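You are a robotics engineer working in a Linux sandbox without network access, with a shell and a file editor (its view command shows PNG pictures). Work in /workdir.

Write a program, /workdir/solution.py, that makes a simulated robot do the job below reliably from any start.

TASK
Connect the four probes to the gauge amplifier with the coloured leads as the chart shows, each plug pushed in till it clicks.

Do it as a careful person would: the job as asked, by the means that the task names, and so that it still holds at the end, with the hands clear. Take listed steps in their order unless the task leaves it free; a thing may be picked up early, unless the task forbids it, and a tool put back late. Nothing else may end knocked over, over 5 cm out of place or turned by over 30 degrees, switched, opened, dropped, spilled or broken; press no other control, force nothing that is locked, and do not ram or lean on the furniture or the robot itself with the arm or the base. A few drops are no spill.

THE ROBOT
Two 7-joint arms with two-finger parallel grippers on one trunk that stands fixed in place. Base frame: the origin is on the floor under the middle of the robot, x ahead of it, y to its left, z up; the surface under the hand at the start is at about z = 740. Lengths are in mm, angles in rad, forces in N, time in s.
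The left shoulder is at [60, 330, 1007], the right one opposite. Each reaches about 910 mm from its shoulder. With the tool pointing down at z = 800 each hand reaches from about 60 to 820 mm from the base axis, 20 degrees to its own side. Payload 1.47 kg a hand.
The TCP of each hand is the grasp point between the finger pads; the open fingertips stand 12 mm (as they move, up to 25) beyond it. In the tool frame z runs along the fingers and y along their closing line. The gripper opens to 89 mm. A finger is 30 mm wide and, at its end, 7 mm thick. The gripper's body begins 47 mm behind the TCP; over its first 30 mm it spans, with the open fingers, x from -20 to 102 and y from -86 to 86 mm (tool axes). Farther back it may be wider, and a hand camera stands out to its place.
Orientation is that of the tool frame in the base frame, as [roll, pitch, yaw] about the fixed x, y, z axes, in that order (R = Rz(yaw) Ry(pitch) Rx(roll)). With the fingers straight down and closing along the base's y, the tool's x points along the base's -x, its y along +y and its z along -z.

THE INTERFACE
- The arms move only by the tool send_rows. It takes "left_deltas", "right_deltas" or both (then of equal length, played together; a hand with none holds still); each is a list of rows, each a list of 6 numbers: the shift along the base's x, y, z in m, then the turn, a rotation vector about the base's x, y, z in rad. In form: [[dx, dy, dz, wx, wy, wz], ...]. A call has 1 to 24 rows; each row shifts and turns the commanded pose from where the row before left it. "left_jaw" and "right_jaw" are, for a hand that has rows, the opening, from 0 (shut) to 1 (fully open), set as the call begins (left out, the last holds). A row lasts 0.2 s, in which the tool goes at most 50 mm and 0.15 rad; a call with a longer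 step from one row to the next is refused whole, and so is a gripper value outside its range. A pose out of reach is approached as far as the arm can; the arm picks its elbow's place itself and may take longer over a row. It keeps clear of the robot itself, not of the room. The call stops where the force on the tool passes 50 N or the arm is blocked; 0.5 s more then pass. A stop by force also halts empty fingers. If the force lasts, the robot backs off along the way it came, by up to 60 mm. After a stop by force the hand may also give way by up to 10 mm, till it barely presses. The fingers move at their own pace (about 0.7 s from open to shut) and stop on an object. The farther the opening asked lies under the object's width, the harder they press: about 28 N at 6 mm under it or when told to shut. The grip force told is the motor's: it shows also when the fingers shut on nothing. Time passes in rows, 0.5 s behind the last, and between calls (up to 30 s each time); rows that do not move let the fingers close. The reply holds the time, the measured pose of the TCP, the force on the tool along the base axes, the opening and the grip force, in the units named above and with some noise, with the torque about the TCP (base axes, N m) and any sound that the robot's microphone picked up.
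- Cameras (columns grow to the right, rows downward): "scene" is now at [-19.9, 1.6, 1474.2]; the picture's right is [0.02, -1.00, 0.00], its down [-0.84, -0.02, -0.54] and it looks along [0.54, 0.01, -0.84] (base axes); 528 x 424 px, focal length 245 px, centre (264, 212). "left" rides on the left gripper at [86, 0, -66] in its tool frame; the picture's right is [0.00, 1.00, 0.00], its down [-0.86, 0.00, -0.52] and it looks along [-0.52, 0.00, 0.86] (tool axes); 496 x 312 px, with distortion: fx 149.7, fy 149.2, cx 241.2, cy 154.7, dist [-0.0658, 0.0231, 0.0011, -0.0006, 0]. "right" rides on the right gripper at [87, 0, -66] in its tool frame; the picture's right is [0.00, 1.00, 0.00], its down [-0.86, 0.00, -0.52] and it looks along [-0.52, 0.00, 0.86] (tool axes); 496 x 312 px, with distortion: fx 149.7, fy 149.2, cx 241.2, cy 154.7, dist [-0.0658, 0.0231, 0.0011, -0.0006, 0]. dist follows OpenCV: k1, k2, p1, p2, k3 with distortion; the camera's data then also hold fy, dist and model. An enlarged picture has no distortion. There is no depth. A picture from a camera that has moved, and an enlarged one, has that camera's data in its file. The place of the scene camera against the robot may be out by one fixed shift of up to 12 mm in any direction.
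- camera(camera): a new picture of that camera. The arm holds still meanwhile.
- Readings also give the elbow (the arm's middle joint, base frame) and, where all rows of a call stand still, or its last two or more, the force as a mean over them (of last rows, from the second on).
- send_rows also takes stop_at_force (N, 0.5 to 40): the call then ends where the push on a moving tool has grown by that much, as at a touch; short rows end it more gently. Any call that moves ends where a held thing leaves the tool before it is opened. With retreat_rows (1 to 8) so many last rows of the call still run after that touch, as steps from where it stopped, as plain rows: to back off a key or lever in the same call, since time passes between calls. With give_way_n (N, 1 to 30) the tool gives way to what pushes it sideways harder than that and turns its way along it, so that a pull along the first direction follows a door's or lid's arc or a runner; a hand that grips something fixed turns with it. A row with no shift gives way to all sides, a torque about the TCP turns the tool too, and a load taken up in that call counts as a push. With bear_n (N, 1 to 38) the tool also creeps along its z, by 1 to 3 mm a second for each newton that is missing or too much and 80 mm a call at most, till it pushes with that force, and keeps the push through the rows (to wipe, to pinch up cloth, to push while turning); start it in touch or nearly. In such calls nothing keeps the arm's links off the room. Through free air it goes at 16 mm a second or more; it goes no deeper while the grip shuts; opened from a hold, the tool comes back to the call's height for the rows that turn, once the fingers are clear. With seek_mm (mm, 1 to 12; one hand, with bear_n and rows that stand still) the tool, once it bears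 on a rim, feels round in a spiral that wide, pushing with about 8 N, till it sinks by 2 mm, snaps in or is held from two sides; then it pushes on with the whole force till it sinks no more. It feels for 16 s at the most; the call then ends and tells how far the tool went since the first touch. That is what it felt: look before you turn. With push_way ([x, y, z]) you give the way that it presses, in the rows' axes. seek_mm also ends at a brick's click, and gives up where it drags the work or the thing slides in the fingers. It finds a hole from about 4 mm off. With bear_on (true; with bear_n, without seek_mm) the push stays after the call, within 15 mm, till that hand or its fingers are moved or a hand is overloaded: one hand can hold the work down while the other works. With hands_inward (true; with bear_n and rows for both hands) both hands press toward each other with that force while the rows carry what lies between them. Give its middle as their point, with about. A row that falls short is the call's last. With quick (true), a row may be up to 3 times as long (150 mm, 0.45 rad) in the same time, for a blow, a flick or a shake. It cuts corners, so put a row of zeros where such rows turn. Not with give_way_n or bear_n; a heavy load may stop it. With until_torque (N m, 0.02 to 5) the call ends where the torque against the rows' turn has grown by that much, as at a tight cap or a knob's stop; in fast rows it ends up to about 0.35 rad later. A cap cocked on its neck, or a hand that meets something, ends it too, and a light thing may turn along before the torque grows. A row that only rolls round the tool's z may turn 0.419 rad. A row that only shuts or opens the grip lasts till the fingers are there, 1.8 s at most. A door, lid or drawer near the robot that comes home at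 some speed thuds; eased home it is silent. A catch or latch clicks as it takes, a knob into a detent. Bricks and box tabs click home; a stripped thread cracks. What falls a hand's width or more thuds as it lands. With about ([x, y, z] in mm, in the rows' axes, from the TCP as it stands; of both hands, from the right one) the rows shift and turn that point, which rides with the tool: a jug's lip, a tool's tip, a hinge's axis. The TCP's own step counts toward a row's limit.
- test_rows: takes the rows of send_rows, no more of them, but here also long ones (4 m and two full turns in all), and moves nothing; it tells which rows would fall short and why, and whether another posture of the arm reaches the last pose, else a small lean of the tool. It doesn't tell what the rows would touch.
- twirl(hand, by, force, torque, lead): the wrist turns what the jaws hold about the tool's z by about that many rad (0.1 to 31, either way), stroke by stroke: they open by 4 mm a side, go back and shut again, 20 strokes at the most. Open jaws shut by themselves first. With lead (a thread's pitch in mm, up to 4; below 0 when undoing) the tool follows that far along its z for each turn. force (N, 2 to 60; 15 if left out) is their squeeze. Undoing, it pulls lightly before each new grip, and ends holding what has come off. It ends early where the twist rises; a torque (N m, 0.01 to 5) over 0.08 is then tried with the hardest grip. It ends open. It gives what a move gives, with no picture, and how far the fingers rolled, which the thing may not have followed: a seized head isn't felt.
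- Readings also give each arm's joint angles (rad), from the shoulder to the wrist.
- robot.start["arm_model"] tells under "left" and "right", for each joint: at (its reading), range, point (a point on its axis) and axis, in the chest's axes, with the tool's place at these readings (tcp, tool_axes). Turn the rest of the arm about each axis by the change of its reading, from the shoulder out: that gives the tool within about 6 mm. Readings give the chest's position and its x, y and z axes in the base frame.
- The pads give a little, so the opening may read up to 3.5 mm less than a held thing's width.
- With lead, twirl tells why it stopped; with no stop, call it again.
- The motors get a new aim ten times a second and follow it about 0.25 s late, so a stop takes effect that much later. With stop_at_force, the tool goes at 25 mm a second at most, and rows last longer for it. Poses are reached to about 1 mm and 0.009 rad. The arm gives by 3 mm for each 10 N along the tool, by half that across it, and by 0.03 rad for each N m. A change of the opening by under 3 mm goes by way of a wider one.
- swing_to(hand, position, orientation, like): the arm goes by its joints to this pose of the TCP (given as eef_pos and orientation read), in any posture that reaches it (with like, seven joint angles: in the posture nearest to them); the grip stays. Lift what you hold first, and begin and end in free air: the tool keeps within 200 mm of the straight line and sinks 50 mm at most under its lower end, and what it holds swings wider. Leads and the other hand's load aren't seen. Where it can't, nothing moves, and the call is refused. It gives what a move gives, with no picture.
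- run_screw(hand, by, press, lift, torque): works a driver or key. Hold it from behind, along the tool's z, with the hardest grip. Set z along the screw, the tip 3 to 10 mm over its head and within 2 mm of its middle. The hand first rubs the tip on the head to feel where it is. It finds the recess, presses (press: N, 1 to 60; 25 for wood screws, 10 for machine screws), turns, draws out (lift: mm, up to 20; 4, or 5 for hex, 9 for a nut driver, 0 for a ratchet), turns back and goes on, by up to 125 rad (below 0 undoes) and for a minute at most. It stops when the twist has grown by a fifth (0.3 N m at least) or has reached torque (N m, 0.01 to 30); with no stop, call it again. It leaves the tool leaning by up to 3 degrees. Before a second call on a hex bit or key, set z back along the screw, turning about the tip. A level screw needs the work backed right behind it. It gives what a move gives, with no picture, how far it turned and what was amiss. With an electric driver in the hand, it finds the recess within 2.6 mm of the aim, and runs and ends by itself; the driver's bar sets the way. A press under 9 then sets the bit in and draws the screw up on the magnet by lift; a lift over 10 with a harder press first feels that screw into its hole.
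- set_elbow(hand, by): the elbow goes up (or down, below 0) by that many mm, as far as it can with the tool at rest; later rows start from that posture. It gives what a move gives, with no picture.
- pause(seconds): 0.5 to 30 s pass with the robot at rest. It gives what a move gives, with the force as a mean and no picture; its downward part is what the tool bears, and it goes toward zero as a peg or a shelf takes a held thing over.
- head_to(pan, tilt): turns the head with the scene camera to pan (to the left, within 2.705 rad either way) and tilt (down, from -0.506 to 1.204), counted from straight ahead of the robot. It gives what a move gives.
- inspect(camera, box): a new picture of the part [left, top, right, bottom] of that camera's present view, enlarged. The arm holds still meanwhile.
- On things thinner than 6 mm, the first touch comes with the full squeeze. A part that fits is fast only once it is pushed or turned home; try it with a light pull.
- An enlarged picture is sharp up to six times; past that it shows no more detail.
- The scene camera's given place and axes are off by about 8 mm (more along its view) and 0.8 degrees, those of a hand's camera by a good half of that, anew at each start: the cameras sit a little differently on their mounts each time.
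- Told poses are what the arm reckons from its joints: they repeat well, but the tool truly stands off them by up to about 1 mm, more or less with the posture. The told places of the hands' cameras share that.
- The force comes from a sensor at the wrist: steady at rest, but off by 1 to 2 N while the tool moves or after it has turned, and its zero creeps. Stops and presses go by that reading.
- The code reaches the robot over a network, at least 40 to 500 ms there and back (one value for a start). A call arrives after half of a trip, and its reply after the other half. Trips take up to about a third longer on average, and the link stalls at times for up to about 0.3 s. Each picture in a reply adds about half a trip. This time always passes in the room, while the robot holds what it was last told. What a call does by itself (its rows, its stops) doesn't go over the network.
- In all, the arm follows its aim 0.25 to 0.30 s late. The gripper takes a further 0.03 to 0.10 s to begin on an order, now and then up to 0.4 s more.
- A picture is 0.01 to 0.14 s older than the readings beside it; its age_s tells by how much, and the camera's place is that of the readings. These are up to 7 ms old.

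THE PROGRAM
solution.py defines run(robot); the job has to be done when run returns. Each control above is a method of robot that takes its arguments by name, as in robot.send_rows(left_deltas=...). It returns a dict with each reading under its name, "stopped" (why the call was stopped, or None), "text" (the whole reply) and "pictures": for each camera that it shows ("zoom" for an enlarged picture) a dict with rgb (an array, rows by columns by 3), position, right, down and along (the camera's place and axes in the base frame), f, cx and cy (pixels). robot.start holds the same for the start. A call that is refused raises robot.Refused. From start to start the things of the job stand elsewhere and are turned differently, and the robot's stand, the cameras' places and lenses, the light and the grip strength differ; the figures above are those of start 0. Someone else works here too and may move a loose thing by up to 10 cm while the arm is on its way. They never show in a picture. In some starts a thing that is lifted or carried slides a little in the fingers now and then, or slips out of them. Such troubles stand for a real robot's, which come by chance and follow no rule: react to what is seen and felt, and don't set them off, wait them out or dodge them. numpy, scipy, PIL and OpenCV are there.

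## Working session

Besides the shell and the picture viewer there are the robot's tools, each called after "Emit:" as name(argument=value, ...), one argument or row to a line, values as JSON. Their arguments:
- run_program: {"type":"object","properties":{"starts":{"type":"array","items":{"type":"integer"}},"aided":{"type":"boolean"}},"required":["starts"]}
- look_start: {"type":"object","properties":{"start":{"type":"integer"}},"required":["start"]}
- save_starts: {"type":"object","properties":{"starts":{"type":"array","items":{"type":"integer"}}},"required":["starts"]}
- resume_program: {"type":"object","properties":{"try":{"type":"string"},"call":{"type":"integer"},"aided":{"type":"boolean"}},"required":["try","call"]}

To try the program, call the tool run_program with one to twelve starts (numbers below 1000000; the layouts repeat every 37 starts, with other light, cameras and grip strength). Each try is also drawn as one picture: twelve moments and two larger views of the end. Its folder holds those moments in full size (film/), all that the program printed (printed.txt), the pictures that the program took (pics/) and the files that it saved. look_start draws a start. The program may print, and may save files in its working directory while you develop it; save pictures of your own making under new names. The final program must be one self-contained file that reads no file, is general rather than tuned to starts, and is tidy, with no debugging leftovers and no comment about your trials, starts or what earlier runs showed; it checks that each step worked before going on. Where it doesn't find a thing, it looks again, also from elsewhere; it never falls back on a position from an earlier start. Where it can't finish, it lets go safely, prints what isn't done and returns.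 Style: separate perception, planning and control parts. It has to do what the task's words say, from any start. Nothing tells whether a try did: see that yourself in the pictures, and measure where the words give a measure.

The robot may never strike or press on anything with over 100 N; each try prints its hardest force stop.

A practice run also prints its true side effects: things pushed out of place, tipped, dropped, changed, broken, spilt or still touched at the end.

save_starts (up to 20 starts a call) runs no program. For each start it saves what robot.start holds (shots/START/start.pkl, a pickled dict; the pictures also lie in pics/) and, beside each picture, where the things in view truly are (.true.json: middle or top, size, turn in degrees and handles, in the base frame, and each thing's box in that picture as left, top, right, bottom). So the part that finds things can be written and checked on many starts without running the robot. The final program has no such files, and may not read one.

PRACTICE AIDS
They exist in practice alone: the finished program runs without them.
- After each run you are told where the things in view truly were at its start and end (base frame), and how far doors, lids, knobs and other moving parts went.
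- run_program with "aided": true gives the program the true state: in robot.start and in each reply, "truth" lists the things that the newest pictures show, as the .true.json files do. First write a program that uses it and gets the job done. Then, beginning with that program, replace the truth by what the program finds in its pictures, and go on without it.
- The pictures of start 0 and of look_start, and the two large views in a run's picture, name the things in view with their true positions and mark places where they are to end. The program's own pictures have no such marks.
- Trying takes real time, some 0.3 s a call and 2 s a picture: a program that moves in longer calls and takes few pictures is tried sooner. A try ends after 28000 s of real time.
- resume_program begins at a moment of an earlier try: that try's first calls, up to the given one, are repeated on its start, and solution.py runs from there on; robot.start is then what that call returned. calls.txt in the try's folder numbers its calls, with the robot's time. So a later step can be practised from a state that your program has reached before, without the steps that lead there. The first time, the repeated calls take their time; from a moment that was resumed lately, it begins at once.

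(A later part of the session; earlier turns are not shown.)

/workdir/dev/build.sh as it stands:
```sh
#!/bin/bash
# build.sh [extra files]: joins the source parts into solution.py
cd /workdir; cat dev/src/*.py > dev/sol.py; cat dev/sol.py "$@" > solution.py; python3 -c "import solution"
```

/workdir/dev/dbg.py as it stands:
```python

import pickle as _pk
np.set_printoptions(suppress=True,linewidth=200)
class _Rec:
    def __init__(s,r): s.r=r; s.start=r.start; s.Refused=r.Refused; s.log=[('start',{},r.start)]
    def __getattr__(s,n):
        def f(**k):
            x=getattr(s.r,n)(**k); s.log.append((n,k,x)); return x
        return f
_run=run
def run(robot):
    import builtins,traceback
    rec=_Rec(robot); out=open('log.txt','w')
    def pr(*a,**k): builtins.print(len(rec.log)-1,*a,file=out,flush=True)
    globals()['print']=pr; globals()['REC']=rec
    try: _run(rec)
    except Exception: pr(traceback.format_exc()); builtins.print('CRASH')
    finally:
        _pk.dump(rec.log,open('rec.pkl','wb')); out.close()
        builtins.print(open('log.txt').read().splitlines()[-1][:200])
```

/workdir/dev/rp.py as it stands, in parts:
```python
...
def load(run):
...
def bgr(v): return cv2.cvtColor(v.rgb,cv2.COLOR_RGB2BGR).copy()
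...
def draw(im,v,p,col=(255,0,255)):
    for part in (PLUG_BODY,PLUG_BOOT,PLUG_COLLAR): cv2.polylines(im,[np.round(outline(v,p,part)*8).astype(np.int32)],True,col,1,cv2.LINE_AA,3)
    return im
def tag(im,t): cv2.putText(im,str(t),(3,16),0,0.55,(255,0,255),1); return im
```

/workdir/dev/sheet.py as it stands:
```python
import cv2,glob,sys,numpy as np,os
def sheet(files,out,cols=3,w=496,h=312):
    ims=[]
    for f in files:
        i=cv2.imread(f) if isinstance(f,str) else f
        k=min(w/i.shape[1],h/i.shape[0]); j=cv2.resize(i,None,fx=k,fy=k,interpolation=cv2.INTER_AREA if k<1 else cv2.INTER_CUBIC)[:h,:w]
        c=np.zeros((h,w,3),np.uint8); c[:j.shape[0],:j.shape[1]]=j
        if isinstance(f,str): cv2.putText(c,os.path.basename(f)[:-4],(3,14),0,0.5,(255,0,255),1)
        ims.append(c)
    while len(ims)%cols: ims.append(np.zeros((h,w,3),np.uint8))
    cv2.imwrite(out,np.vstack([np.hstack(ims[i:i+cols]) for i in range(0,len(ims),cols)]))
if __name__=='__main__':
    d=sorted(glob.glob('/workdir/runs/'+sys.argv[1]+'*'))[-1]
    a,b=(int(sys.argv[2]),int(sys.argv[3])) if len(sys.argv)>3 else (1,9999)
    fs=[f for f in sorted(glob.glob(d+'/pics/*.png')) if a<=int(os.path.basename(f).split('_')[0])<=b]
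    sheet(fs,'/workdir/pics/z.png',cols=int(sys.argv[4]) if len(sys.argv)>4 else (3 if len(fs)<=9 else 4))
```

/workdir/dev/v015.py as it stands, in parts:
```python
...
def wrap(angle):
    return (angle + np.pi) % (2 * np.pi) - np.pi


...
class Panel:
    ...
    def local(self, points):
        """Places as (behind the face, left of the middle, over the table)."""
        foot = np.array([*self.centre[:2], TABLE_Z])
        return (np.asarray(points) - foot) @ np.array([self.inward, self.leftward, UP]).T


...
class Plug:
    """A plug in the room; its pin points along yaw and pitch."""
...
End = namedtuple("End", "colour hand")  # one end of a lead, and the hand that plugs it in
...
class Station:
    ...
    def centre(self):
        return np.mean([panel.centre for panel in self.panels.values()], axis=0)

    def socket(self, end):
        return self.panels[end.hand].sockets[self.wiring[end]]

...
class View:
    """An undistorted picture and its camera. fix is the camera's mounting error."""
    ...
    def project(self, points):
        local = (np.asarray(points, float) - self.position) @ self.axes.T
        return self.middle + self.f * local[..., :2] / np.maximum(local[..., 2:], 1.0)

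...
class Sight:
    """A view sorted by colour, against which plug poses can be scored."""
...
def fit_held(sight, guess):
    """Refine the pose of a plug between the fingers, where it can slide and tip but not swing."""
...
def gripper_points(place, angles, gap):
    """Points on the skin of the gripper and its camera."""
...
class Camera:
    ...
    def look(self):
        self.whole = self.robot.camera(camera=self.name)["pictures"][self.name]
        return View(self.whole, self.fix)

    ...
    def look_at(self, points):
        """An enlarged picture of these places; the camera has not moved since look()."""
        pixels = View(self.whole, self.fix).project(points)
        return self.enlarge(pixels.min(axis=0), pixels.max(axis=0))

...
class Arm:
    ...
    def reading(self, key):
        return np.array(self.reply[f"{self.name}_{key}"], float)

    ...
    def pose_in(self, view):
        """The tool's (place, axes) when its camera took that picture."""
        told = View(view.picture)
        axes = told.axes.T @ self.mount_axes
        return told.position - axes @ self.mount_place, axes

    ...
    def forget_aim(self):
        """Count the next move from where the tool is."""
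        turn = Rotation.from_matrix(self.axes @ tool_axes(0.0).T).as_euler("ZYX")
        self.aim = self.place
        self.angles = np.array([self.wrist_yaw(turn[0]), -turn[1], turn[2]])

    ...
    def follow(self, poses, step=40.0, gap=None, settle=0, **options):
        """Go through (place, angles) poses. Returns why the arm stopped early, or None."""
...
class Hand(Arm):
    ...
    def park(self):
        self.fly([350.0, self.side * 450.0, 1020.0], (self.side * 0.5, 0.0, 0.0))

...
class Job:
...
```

```bash
cd /workdir && cat > dev/ev.py <<'E'
"""ev.py run:call ... : shows the last hand picture before each call, and the readings"""
from rp import *
ims=[];C={}
for a in sys.argv[1:]:
    r,i=a.split(':'); i=int(i)
    if r not in C: C[r]=load('*_start'+r)
    log,job,view=C[r]
    while log[i][0]!='send_rows' and not (log[i][0]=='inspect' and log[i][1]['camera']!='scene'): i-=1
    j=max(j for j in range(i+1) if log[j][0]=='inspect'); ims.append(tag(bgr(view(j)),f'{r}:{j}'))
    if i!=j:
        n,k,x=log[i]; h='left' if 'left_deltas' in k else 'right'; d=np.array(k[h+'_deltas'])
        print(a,h,'cmd',(d.sum(0)[:3]*1000).round(1),'loc',job.station.panels[h].local(x[h+'_eef_pos']).round(1),np.array(x[h+'_eef_pos'])[:2].round(),'yaw',round(np.degrees(wrap(x[h+'_orientation'][2]-np.pi))),'F',x[h+'_wrist_force'],'T',x[h+'_torque'],'j4',x[h+'_joint angles'][3],(x['stopped'] or '')[:17],len(d))
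sheet(ims,'/workdir/pics/z.png',4,400,252)
E
python3 dev/ev.py 45:37 45:59 45:68 73:37 45:141 45:175 61:87 61:108 61:117 61:135 72:47 73:193 73:200 73:230; grep -A9 'red left' runs/015_start41/log.txt | tail -9
```

```text
45:37 left cmd [  0.   0. -36.] loc [-29.4 -66.4  39.7] [475.  23.] yaw 0 F [0.0, -0.1, 0.0] T [0.02, -0.01, -0.01] j4 2.236 stopped in row 12 12
45:59 left cmd [  0.   0. -36.] loc [-30.8  58.9  37.2] [474. 148.] yaw 0 F [-0.1, 0.2, 0.2] T [-0.02, 0.0, -0.02] j4 2.501 stopped in row 12 12
45:68 left cmd [  0.   0. -36.] loc [-27.6 -82.   40.9] [477.   8.] yaw 0 F [0.3, 0.0, 0.3] T [-0.01, 0.05, 0.01] j4 2.168 stopped in row 12 12
73:37 left cmd [  0.   0. -36.] loc [-30.2 -57.7  39.6] [475.  32.] yaw 0 F [-0.2, -0.2, 0.1] T [0.02, 0.0, 0.0] j4 2.257 stopped in row 12 12
45:141 right cmd [ -0.2   0.2 -25.1] loc [-148.8  -58.9   28.2] [ 357. -269.] yaw -93 F [-0.3, -0.2, 0.8] T [0.0, 0.01, -0.01] j4 2.847 stopped in row 11 11
45:175 left cmd [ -0.2  -0.2 -24.8] loc [-192.7   82.7   38.9] [312. 172.] yaw 33 F [0.0, 0.1, 2.0] T [0.03, -0.03, 0.0] j4 2.857 stopped in row 9  10
61:87 right cmd [ -0.2  -0.6 -24.2] loc [-149.1 -128.2   34.6] [ 357. -288.] yaw -92 F [0.3, -0.3, 1.9] T [-0.01, -0.02, -0.02] j4 2.852 stopped in row 9  10
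61:108 right cmd [ 0.  0. -7.] loc [-158.   -39.9   29.1] [ 348. -200.] yaw -69 F [-0.5, -0.2, 1.2] T [0.01, -0.01, 0.0] j4 2.796 stopped in row 3  9
61:117 right cmd [ -2.    0.3 -26.3] loc [-278.3 -163.7   52.3] [ 228. -323.] yaw -97 F [0.0, -0.1, 0.1] T [0.01, 0.0, 0.0] j4 3.157  11
61:135 right cmd [ -0.7   0.6 -27.1] loc [-278.1 -163.8   48.6] [ 228. -323.] yaw -96 F [0.1, 0.2, 0.2] T [-0.03, 0.02, 0.0] j4 3.163  11
72:47 right cmd [ -0.3  -2.6 -37.6] loc [ -43.7 -150.6   69.7] [ 463. -360.] yaw -93 F [0.9, 0.1, 0.5] T [0.04, 0.17, 0.04] j4 2.466 stopped in row 4  5
118 DBG close [439.  204.6 747. ] [0.7 0.  0. ] 52 -2 0.84
121 DBG take [-0.4  0.7  0.1] 14.1 [0.3 0.1 0.1]
123 DBG held [-1.9 -0.4  0.6] 1.4 0.88 14.1
125 DBG push [-30.   78.  123.7] [-1.2 -1.2  1.7] True False
128 DBG held [-3.3 -0.1  1.1] 4.6 0.9 13.6
130 DBG push [-28.5  78.2 124.7] [-1.1 -0.4  1.9] True False
133 DBG held [-0.9 -0.4 -0.3] 3.1 0.91 13.6
135 DBG push [-20.8  78.1 125.5] [-8.7 -0.3 -2.1] False True
139 DBG seated [ 1.1 -0.4 -0.8] 1.1 0.88
```

View /workdir/pics/z.png

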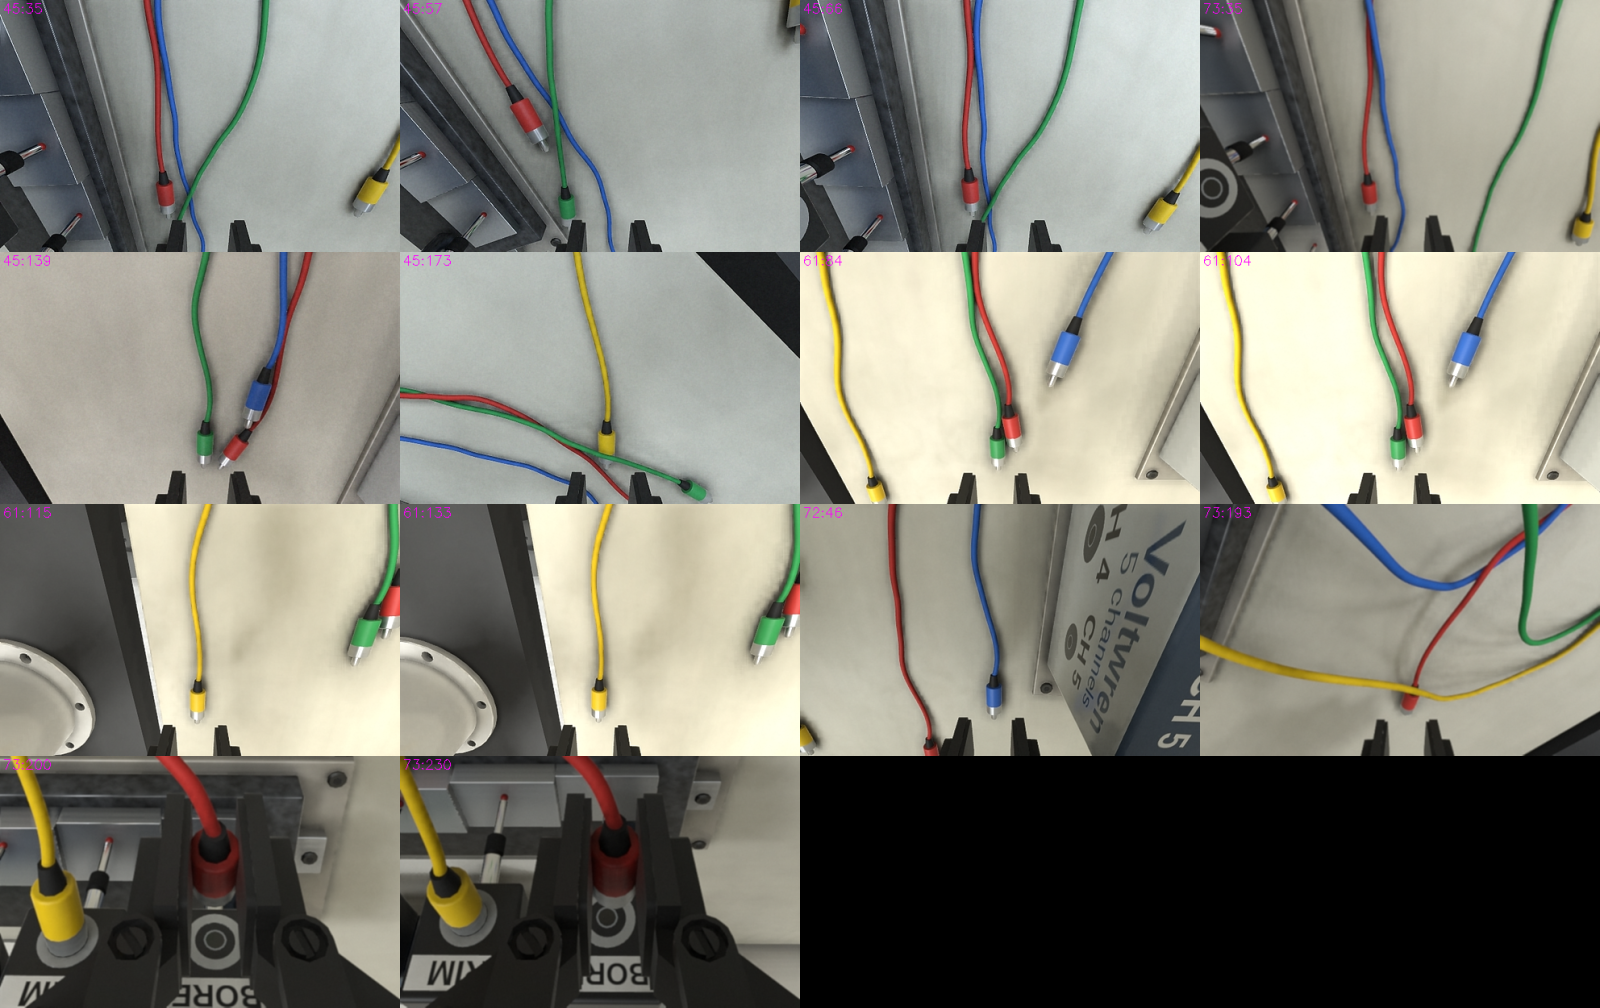

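```bash
cd /workdir && cat > dev/e8.py <<'E'
def run(robot):
    job=Job(robot)
    for h in job.hands.values(): h.park()
    h=job.hands['left']; robot.head_to(pan=0.2,tilt=0.7); job.scene.look()
    for ang in ((0,-0.6,0),(np.pi/2,0,0.6),(np.pi,0.6,0),(np.pi,1.2,0)):
        h.follow([([440,100,1120],ang)],gap=20,settle=2)
        v=job.scene.look_at(gripper_points(h.place,ang,60))
        print(h.place,h.reading('orientation'))
E
dev/build.sh dev/e8.py dev/dbg.py; cat > dev/t7.py <<'E'
from rp import *
log,job,view=load('015_start41'); ims=[]
h=job.hands['left']
for i in (123,128,133):
    v=view(i); pl,ax=h.pose_in(v); s=Sight(v,Sight(view(118)).neutral)
    g=Plug('red',pl+ax@[-4,0,19],job.station.panels['left'].yaw,np.arcsin(-ax[2,0])); p=fit_held(s,g)
    im=draw(bgr(v),v,p); cv2.circle(im,v.project(job.station.socket(End('red','left'))).round().astype(int),2,(0,255,0),-1); ims.append(tag(im,i))
for i in (124,125,126,129,130): x=log[i][2]; print(job.station.panels['left'].local(x['left_eef_pos']),x['left_wrist_force'],x['stopped'])
for r,i,hn in (('015_start45',35,'left'),('015_start72',46,'right')):
    log,job,view=load(r); v=view(i); P=job.station.panels[hn]; im=bgr(v); hw=P.shape.half_width
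    for b,z,c in ((-9,6,(255,0,255)),(-10,21,(0,255,0)),(0,6,(255,255,0)),(0,112,(0,255,255))):
        q=[np.array([*P.centre[:2],740+z])+b*P.inward+a*P.leftward for a in ((-80,60) if hn=='left' else (-50,-hw))]
        cv2.line(im,*v.project(q).round().astype(int),c)
    ims.append(im)
sheet(ims,'pics/z.png',3)
E
python3 dev/t7.py
```

```text
[-35.12  78.55 124.1 ] [0.1, 0.0, 0.0] None
[-30.02  77.96 123.7 ] [-1.2, -1.2, 1.7] stopped in row 10 (left hand): the force on the tool changed by as much as was asked; the commanded pose now lies on the row's line, as far along as the tool got
[-30.02  78.06 123.7 ] [-0.7, -1.1, 0.4] None
[-32.12  78.75 124.5 ] [0.5, -0.4, -0.1] None
[-28.52  78.16 124.7 ] [-1.1, -0.4, 1.9] stopped in row 10 (left hand): the force on the tool changed by as much as was asked; the commanded pose now lies on the row's line, as far along as the tool got
```

Emit:
run_program(
  starts=[0],
  aided=true,
)

```text
start 0: the program ran to its end; ended at 21 s after 12 calls; force stops 0; side effects: none; picture: runs/016_start0/film.png
truly, at the start (base frame, mm): red lead middle [415.0, 41.0, 745.0]; red plug middle [392.0, 324.0, 747.0], turned 179.0 degrees; red plug middle [451.0, -241.0, 747.0], turned 1.0 degrees; yellow lead middle [305.0, 79.0, 742.0]; yellow plug middle [310.0, 365.0, 747.0], turned 3.0 degrees; yellow plug middle [301.0, -207.0, 747.0], turned 3.0 degrees; blue lead middle [438.0, 76.0, 742.0]; blue plug middle [444.0, 354.0, 747.0], turned 178.0 degrees; blue plug middle [435.0, -202.0, 747.0], turned 0.0 degrees; green lead middle [363.0, -60.0, 743.0]; green plug middle [325.0, 215.0, 747.0], turned -172.0 degrees; green plug middle [410.0, -333.0, 747.0], turned 11.0 degrees; wiring chart middle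 [765.0, -63.0, 908.0], turned -89.0 degrees
truly, at the end (base frame, mm): red lead middle [415.0, 41.0, 745.0]; red plug middle [392.0, 324.0, 747.0], turned 179.0 degrees; red plug middle [451.0, -241.0, 747.0], turned 1.0 degrees; yellow lead middle [305.0, 79.0, 742.0]; yellow plug middle [310.0, 365.0, 747.0], turned 3.0 degrees; yellow plug middle [301.0, -207.0, 747.0], turned 3.0 degrees; blue lead middle [438.0, 76.0, 742.0]; blue plug middle [444.0, 354.0, 747.0], turned 178.0 degrees; blue plug middle [435.0, -202.0, 747.0], turned 0.0 degrees; green lead middle [363.0, -60.0, 743.0]; green plug middle [325.0, 215.0, 747.0], turned -172.0 degrees; green plug middle [410.0, -333.0, 747.0], turned 11.0 degrees; wiring chart middle [765.0, -63.0, 908.0], turned -89.0 degrees
12 [ 439.2  100.5 1120.1] [ 3.134  0.921 -0.009]
```

```bash
cd /workdir && cp dev/v015.py solution.py; cat > dev/t8.py <<'E'
from rp import *
_,job,_=load('014_start0')
log=pickle.load(open('runs/016_start0/rec.pkl','rb')); ims=[]
for i,(n,k,x) in enumerate(log):
    if n=='inspect':
        v=View(x['pictures']['zoom'],job.scene.fix); r=log[i-1][2]
        h=job.hands['left']; h.reply=r; h.forget_aim()
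        im=cv2.resize(bgr(v),None,fx=1.5,fy=1.5)
        for q in v.project(gripper_points(h.place,h.angles,20))[::3]: cv2.circle(im,(q*1.5).round().astype(int),0,(255,0,255))
        ims.append(im[:,120:670])
sheet(ims,'pics/y.png',4,470,540)
E
python3 dev/t8.py
```

```text
(no output)
```

View /workdir/pics/z.png

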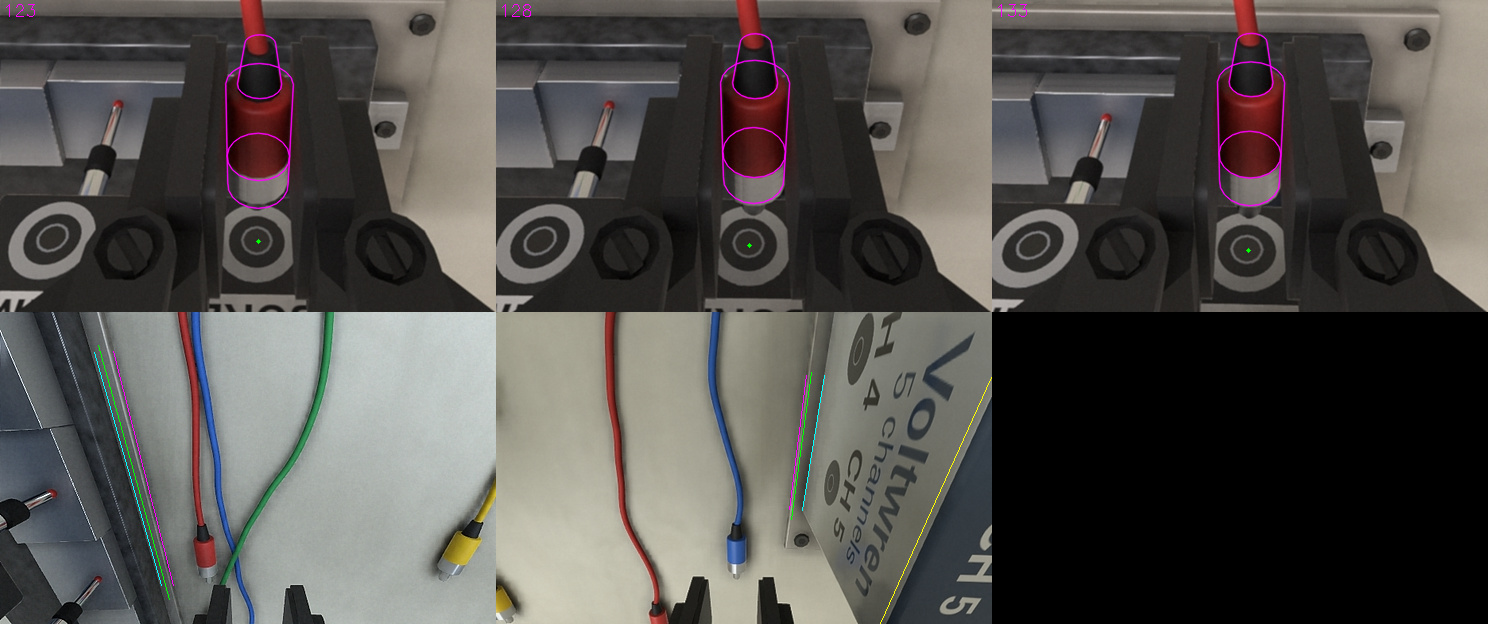

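View /workdir/pics/y.png

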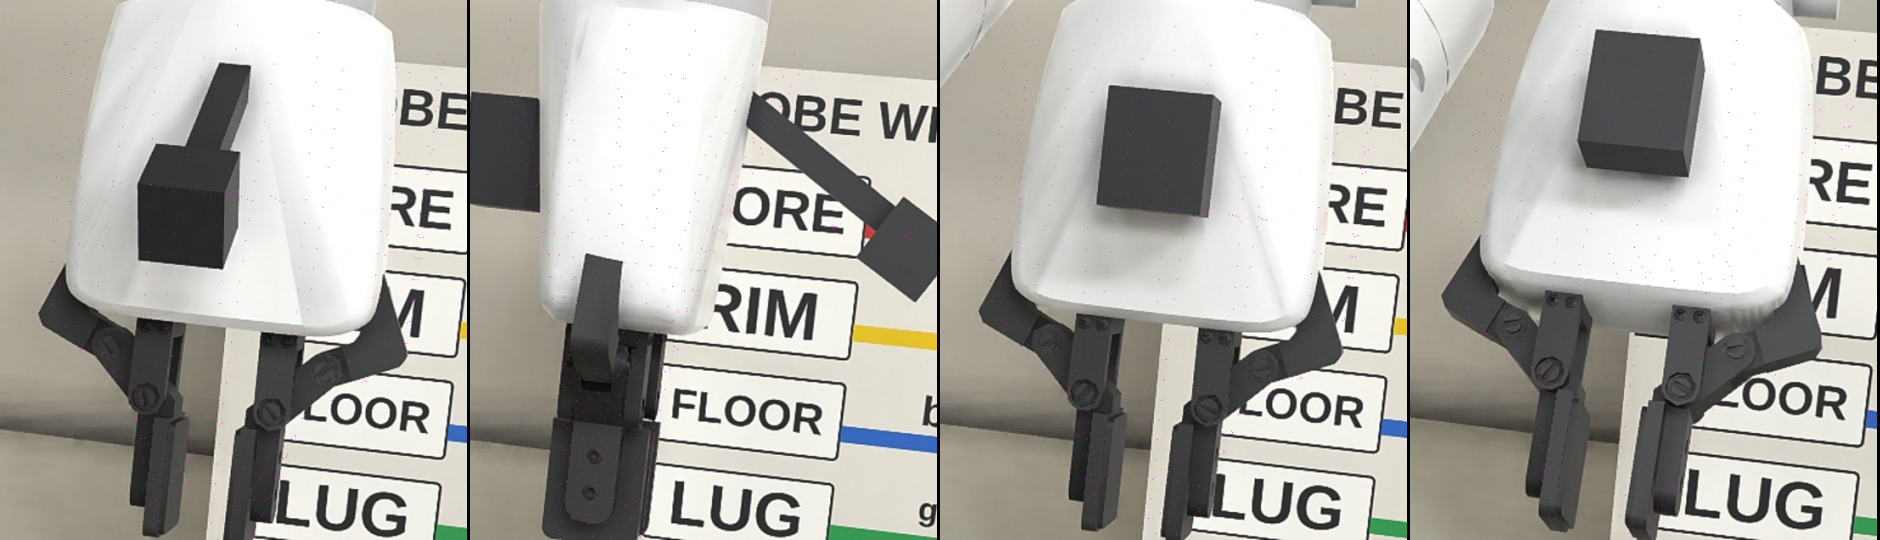

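```bash
cd /workdir && wc -l dev/src/*.py
```

```text
  161 dev/src/a_head.py
   90 dev/src/b_view.py
  132 dev/src/c_station.py
   75 dev/src/d_chart.py
  211 dev/src/e_plugs.py
  256 dev/src/f_plan.py
  159 dev/src/m_arm.py
  155 dev/src/n_hand.py
  234 dev/src/p_job.py
 1473 total
```

```bash
cd /workdir && cat dev/src/a_head.py dev/src/b_view.py
```

```text
"""Connect the four probes to the gauge amplifier as the wiring chart shows.

Parts: the known shapes, perception, planning, control, and the job that joins them.
Lengths are in mm, angles in rad and forces in N; places are in the base frame.
"""
from collections import Counter, namedtuple
from contextlib import suppress
from dataclasses import dataclass, field, replace

import cv2
import numpy as np
from scipy import ndimage
from scipy.optimize import least_squares, linear_sum_assignment, minimize
from scipy.spatial.transform import Rotation

# ======================================================================================
# Shapes
# ======================================================================================

UP = np.array([0.0, 0.0, 1.0])
TABLE_Z = 740.0
COLOURS = ("red", "yellow", "green", "blue")
SIDE = {"left": 1, "right": -1}

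# A plug, as (place along its axis, radius), counted from the middle of the coloured body.
PLUG_RADIUS = 7.0
CABLE_RADIUS = 2.0
PLUG_TIP = 26.5
PLUG_TAIL = ((-32.0, 2.0), (-21.0, 2.0))
PLUG_BOOT = ((-20.0, 3.0), (-10.0, 4.5))
PLUG_BODY = ((-10.0, 6.9), (10.0, 6.9))
PLUG_COLLAR = ((10.0, 6.9), (18.5, 6.9))
PIN_LENGTH = 8.0
LEAD_LENGTH = 570.0
LYING_Z = TABLE_Z + PLUG_RADIUS

FINGER_REACH = 24.5  # fingertips beyond the TCP when nearly shut
FINGER_HALF_WIDTH = 15.0
FINGER_THICKNESS = 7.0
FULL_GAP = 89.0


@dataclass(frozen=True)
class PanelShape:
    """A row of sockets: how they are spaced and what one looks like from the front."""
    name: str
    count: int
    pitch: float
    height: float  # of the sockets over the table
    top: float  # of the housing over the table
    plinth: float  # height of what juts out under the sockets
    half_width: float
    label: tuple  # a socket's label: height over the socket, half width, half height
    rings: tuple  # (outer radius, brightness), from the middle outward


PROBES = PanelShape("probes", 4, 52.0, 106.0, 135.0, 29.0, 120.0, (19.0, 16.0, 4.6),
                    ((3.1, 0.0), (4.1, 0.6), (7.0, 0.0), (10.7, 1.0), (12.5, 0.0)))
AMPLIFIER = PanelShape("amplifier", 5, 46.0, 52.0, 112.0, 6.0, 124.0, (19.2, 20.5, 7.0),
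                       ((3.1, 0.0), (4.1, 0.3), (9.5, 0.0), (12.5, 1.0)))


def heading(yaw, pitch=0.0):
    """Unit vector at a compass angle, raised by pitch."""
    return np.array([np.cos(yaw) * np.cos(pitch), np.sin(yaw) * np.cos(pitch), np.sin(pitch)])


def wrap(angle):
    return (angle + np.pi) % (2 * np.pi) - np.pi


def tool_axes(yaw, lean=0.0, roll=0.0):
    """Tool axes (columns). Fingers down, facing yaw; lean tips them forward, roll to the left."""
    turn = Rotation.from_euler("ZYX", [yaw, -lean, roll]).as_matrix()
    return turn @ np.diag([-1.0, 1.0, -1.0])


@dataclass
class Panel:
    """A row of sockets in the room. Plugs go in along yaw; socket 0 is the leftmost."""
    shape: PanelShape
    centre: np.ndarray
    yaw: float

    @property
    def inward(self):
        return heading(self.yaw)

    @property
    def leftward(self):
        return heading(self.yaw + np.pi / 2)

    @property
    def sockets(self):
        offsets = ((self.shape.count - 1) / 2 - np.arange(self.shape.count)) * self.shape.pitch
        return self.centre + np.outer(offsets, self.leftward)

    def local(self, points):
        """Places as (behind the face, left of the middle, over the table)."""
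        foot = np.array([*self.centre[:2], TABLE_Z])
        return (np.asarray(points) - foot) @ np.array([self.inward, self.leftward, UP]).T


@dataclass
class Plug:
    """A plug in the room; its pin points along yaw and pitch."""
    colour: str
    centre: np.ndarray
    yaw: float
    pitch: float = 0.0
    score: float = 0.0

    @property
    def axis(self):
        return heading(self.yaw, self.pitch)

    def at(self, along):
        return self.centre + np.multiply.outer(along, self.axis)


End = namedtuple("End", "colour hand")  # one end of a lead, and the hand that plugs it in


@dataclass
class Station:
    """The panel that each hand serves, each end's socket in it, and the ends plugged in."""
    panels: dict
    wiring: dict
    seated: set = field(default_factory=set)

    @property
    def centre(self):
        return np.mean([panel.centre for panel in self.panels.values()], axis=0)

    def socket(self, end):
        return self.panels[end.hand].sockets[self.wiring[end]]

    def seat(self, end):
        """How that end's plug stands when it is home."""
        panel = self.panels[end.hand]
        return Plug(end.colour, self.socket(end) - (PLUG_TIP - PIN_LENGTH) * panel.inward, panel.yaw)

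    def on_bench(self, place):
        """Whether a loose plug can lie at that place."""
        spots = [panel.local(place) for panel in self.panels.values()]
        return (all(behind < -4 or abs(aside) > 150 for behind, aside, _ in spots)
                and any(-420 < behind < 150 and abs(aside) < 520 for behind, aside, _ in spots))


@dataclass
class Layout:
    """The loose plugs, for each colour the places its cable covers, and the sights that show them."""
    plugs: list
    cables: dict
    sights: list


class Trouble(Exception):
    """A step did not work."""


# ======================================================================================
# Perception: pictures
# ======================================================================================

class View:
    """An undistorted picture and its camera. fix is the camera's mounting error."""

    def __init__(self, picture, fix=np.zeros(6)):
        self.picture = picture
        self.rgb = np.asarray(picture["rgb"])
        self.f = float(picture["f"])
        self.middle = np.array([picture["cx"], picture["cy"]], float) - 0.5
        told = np.array([picture["right"], picture["down"], picture["along"]], float)
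        self.position = np.asarray(picture["position"], float) + fix[:3] @ told
        self.axes = Rotation.from_rotvec(fix[3:]).as_matrix() @ told

    @property
    def grey(self):
        return self.rgb.astype(np.float32).mean(axis=2)

    @property
    def size(self):
        return np.array(self.rgb.shape[1::-1])

    def project(self, points):
        local = (np.asarray(points, float) - self.position) @ self.axes.T
        return self.middle + self.f * local[..., :2] / np.maximum(local[..., 2:], 1.0)

    def rays(self, pixels):
        flat = (np.asarray(pixels, float) - self.middle) / self.f
        return flat @ self.axes[:2] + self.axes[2]

    def on_plane(self, pixels, point, normal):
        rays = self.rays(pixels)
        reach = ((point - self.position) @ normal) / (rays @ normal)
        return self.position + rays * reach[..., None]

    def at_height(self, pixels, z):
        return self.on_plane(pixels, z * UP, UP)

    def shows(self, points, margin=0):
        pixels = self.project(points)
        return np.all((pixels >= margin) & (pixels <= self.size - 1 - margin), axis=-1)

    def sample(self, image, grid):
        """The image's values at a 2-D grid of places in the room."""
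        pixels = self.project(grid).astype(np.float32)
        return cv2.remap(image, pixels[..., 0], pixels[..., 1], cv2.INTER_LINEAR,
                         borderMode=cv2.BORDER_REPLICATE)


def plane_grid(origin, across, down, half_across, half_down, step):
    """Places on a plane, laid out like the pixels of a picture centred on origin."""
    columns = np.arange(-round(half_across / step), round(half_across / step) + 1) * step
    rows = np.arange(-round(half_down / step), round(half_down / step) + 1) * step
    return origin + columns[None, :, None] * across + rows[:, None, None] * down


def disc(diameter):
    size = int(diameter) // 2 * 2 + 1
    y, x = np.mgrid[:size, :size] - size // 2
    return (np.hypot(x, y) <= diameter / 2).astype(np.uint8)


def neutral_colour(rgb):
    """The colour of the pale surfaces that fill most of a picture."""
    pixels = rgb.reshape(-1, 3)[::7].astype(np.float32)
    value = pixels.max(axis=1)
    pale = (value - pixels.min(axis=1) < 0.45 * value) & (value >= np.percentile(value, 60))
    return np.median(pixels[pale] if pale.sum() > 50 else pixels, axis=0)


def colour_maps(rgb, neutral):
    """For each lead colour, and for 'black', how much each pixel has of it (0 to 1)."""
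    level = (rgb.astype(np.float32) + 4) / (neutral + 4)
    red, green, blue = cv2.split(cv2.GaussianBlur(level, (0, 0), 0.6))
    value = np.maximum(np.maximum(red, green), blue)
    strength = {
        "red": (red - np.maximum(green, blue) - 0.5 * np.abs(green - blue), 0.22, 0.42),
        "yellow": (np.minimum(red, green) - blue - 0.5 * np.abs(red - 1.1 * green), 0.17, 0.37),
        "green": (green - np.maximum(red, blue), 0.12, 0.26),
        "blue": (np.minimum(blue - red, 1.6 * (blue - green)), 0.28, 0.48),
    }
    maps = {name: np.clip((excess / (value + 0.05) - low) / (high - low), 0, 1)
            for name, (excess, low, high) in strength.items()}
    coloured = np.maximum.reduce(list(maps.values()))
    maps["black"] = np.clip((0.55 - value) / 0.25, 0, 1) * (1 - coloured)
    return maps
```

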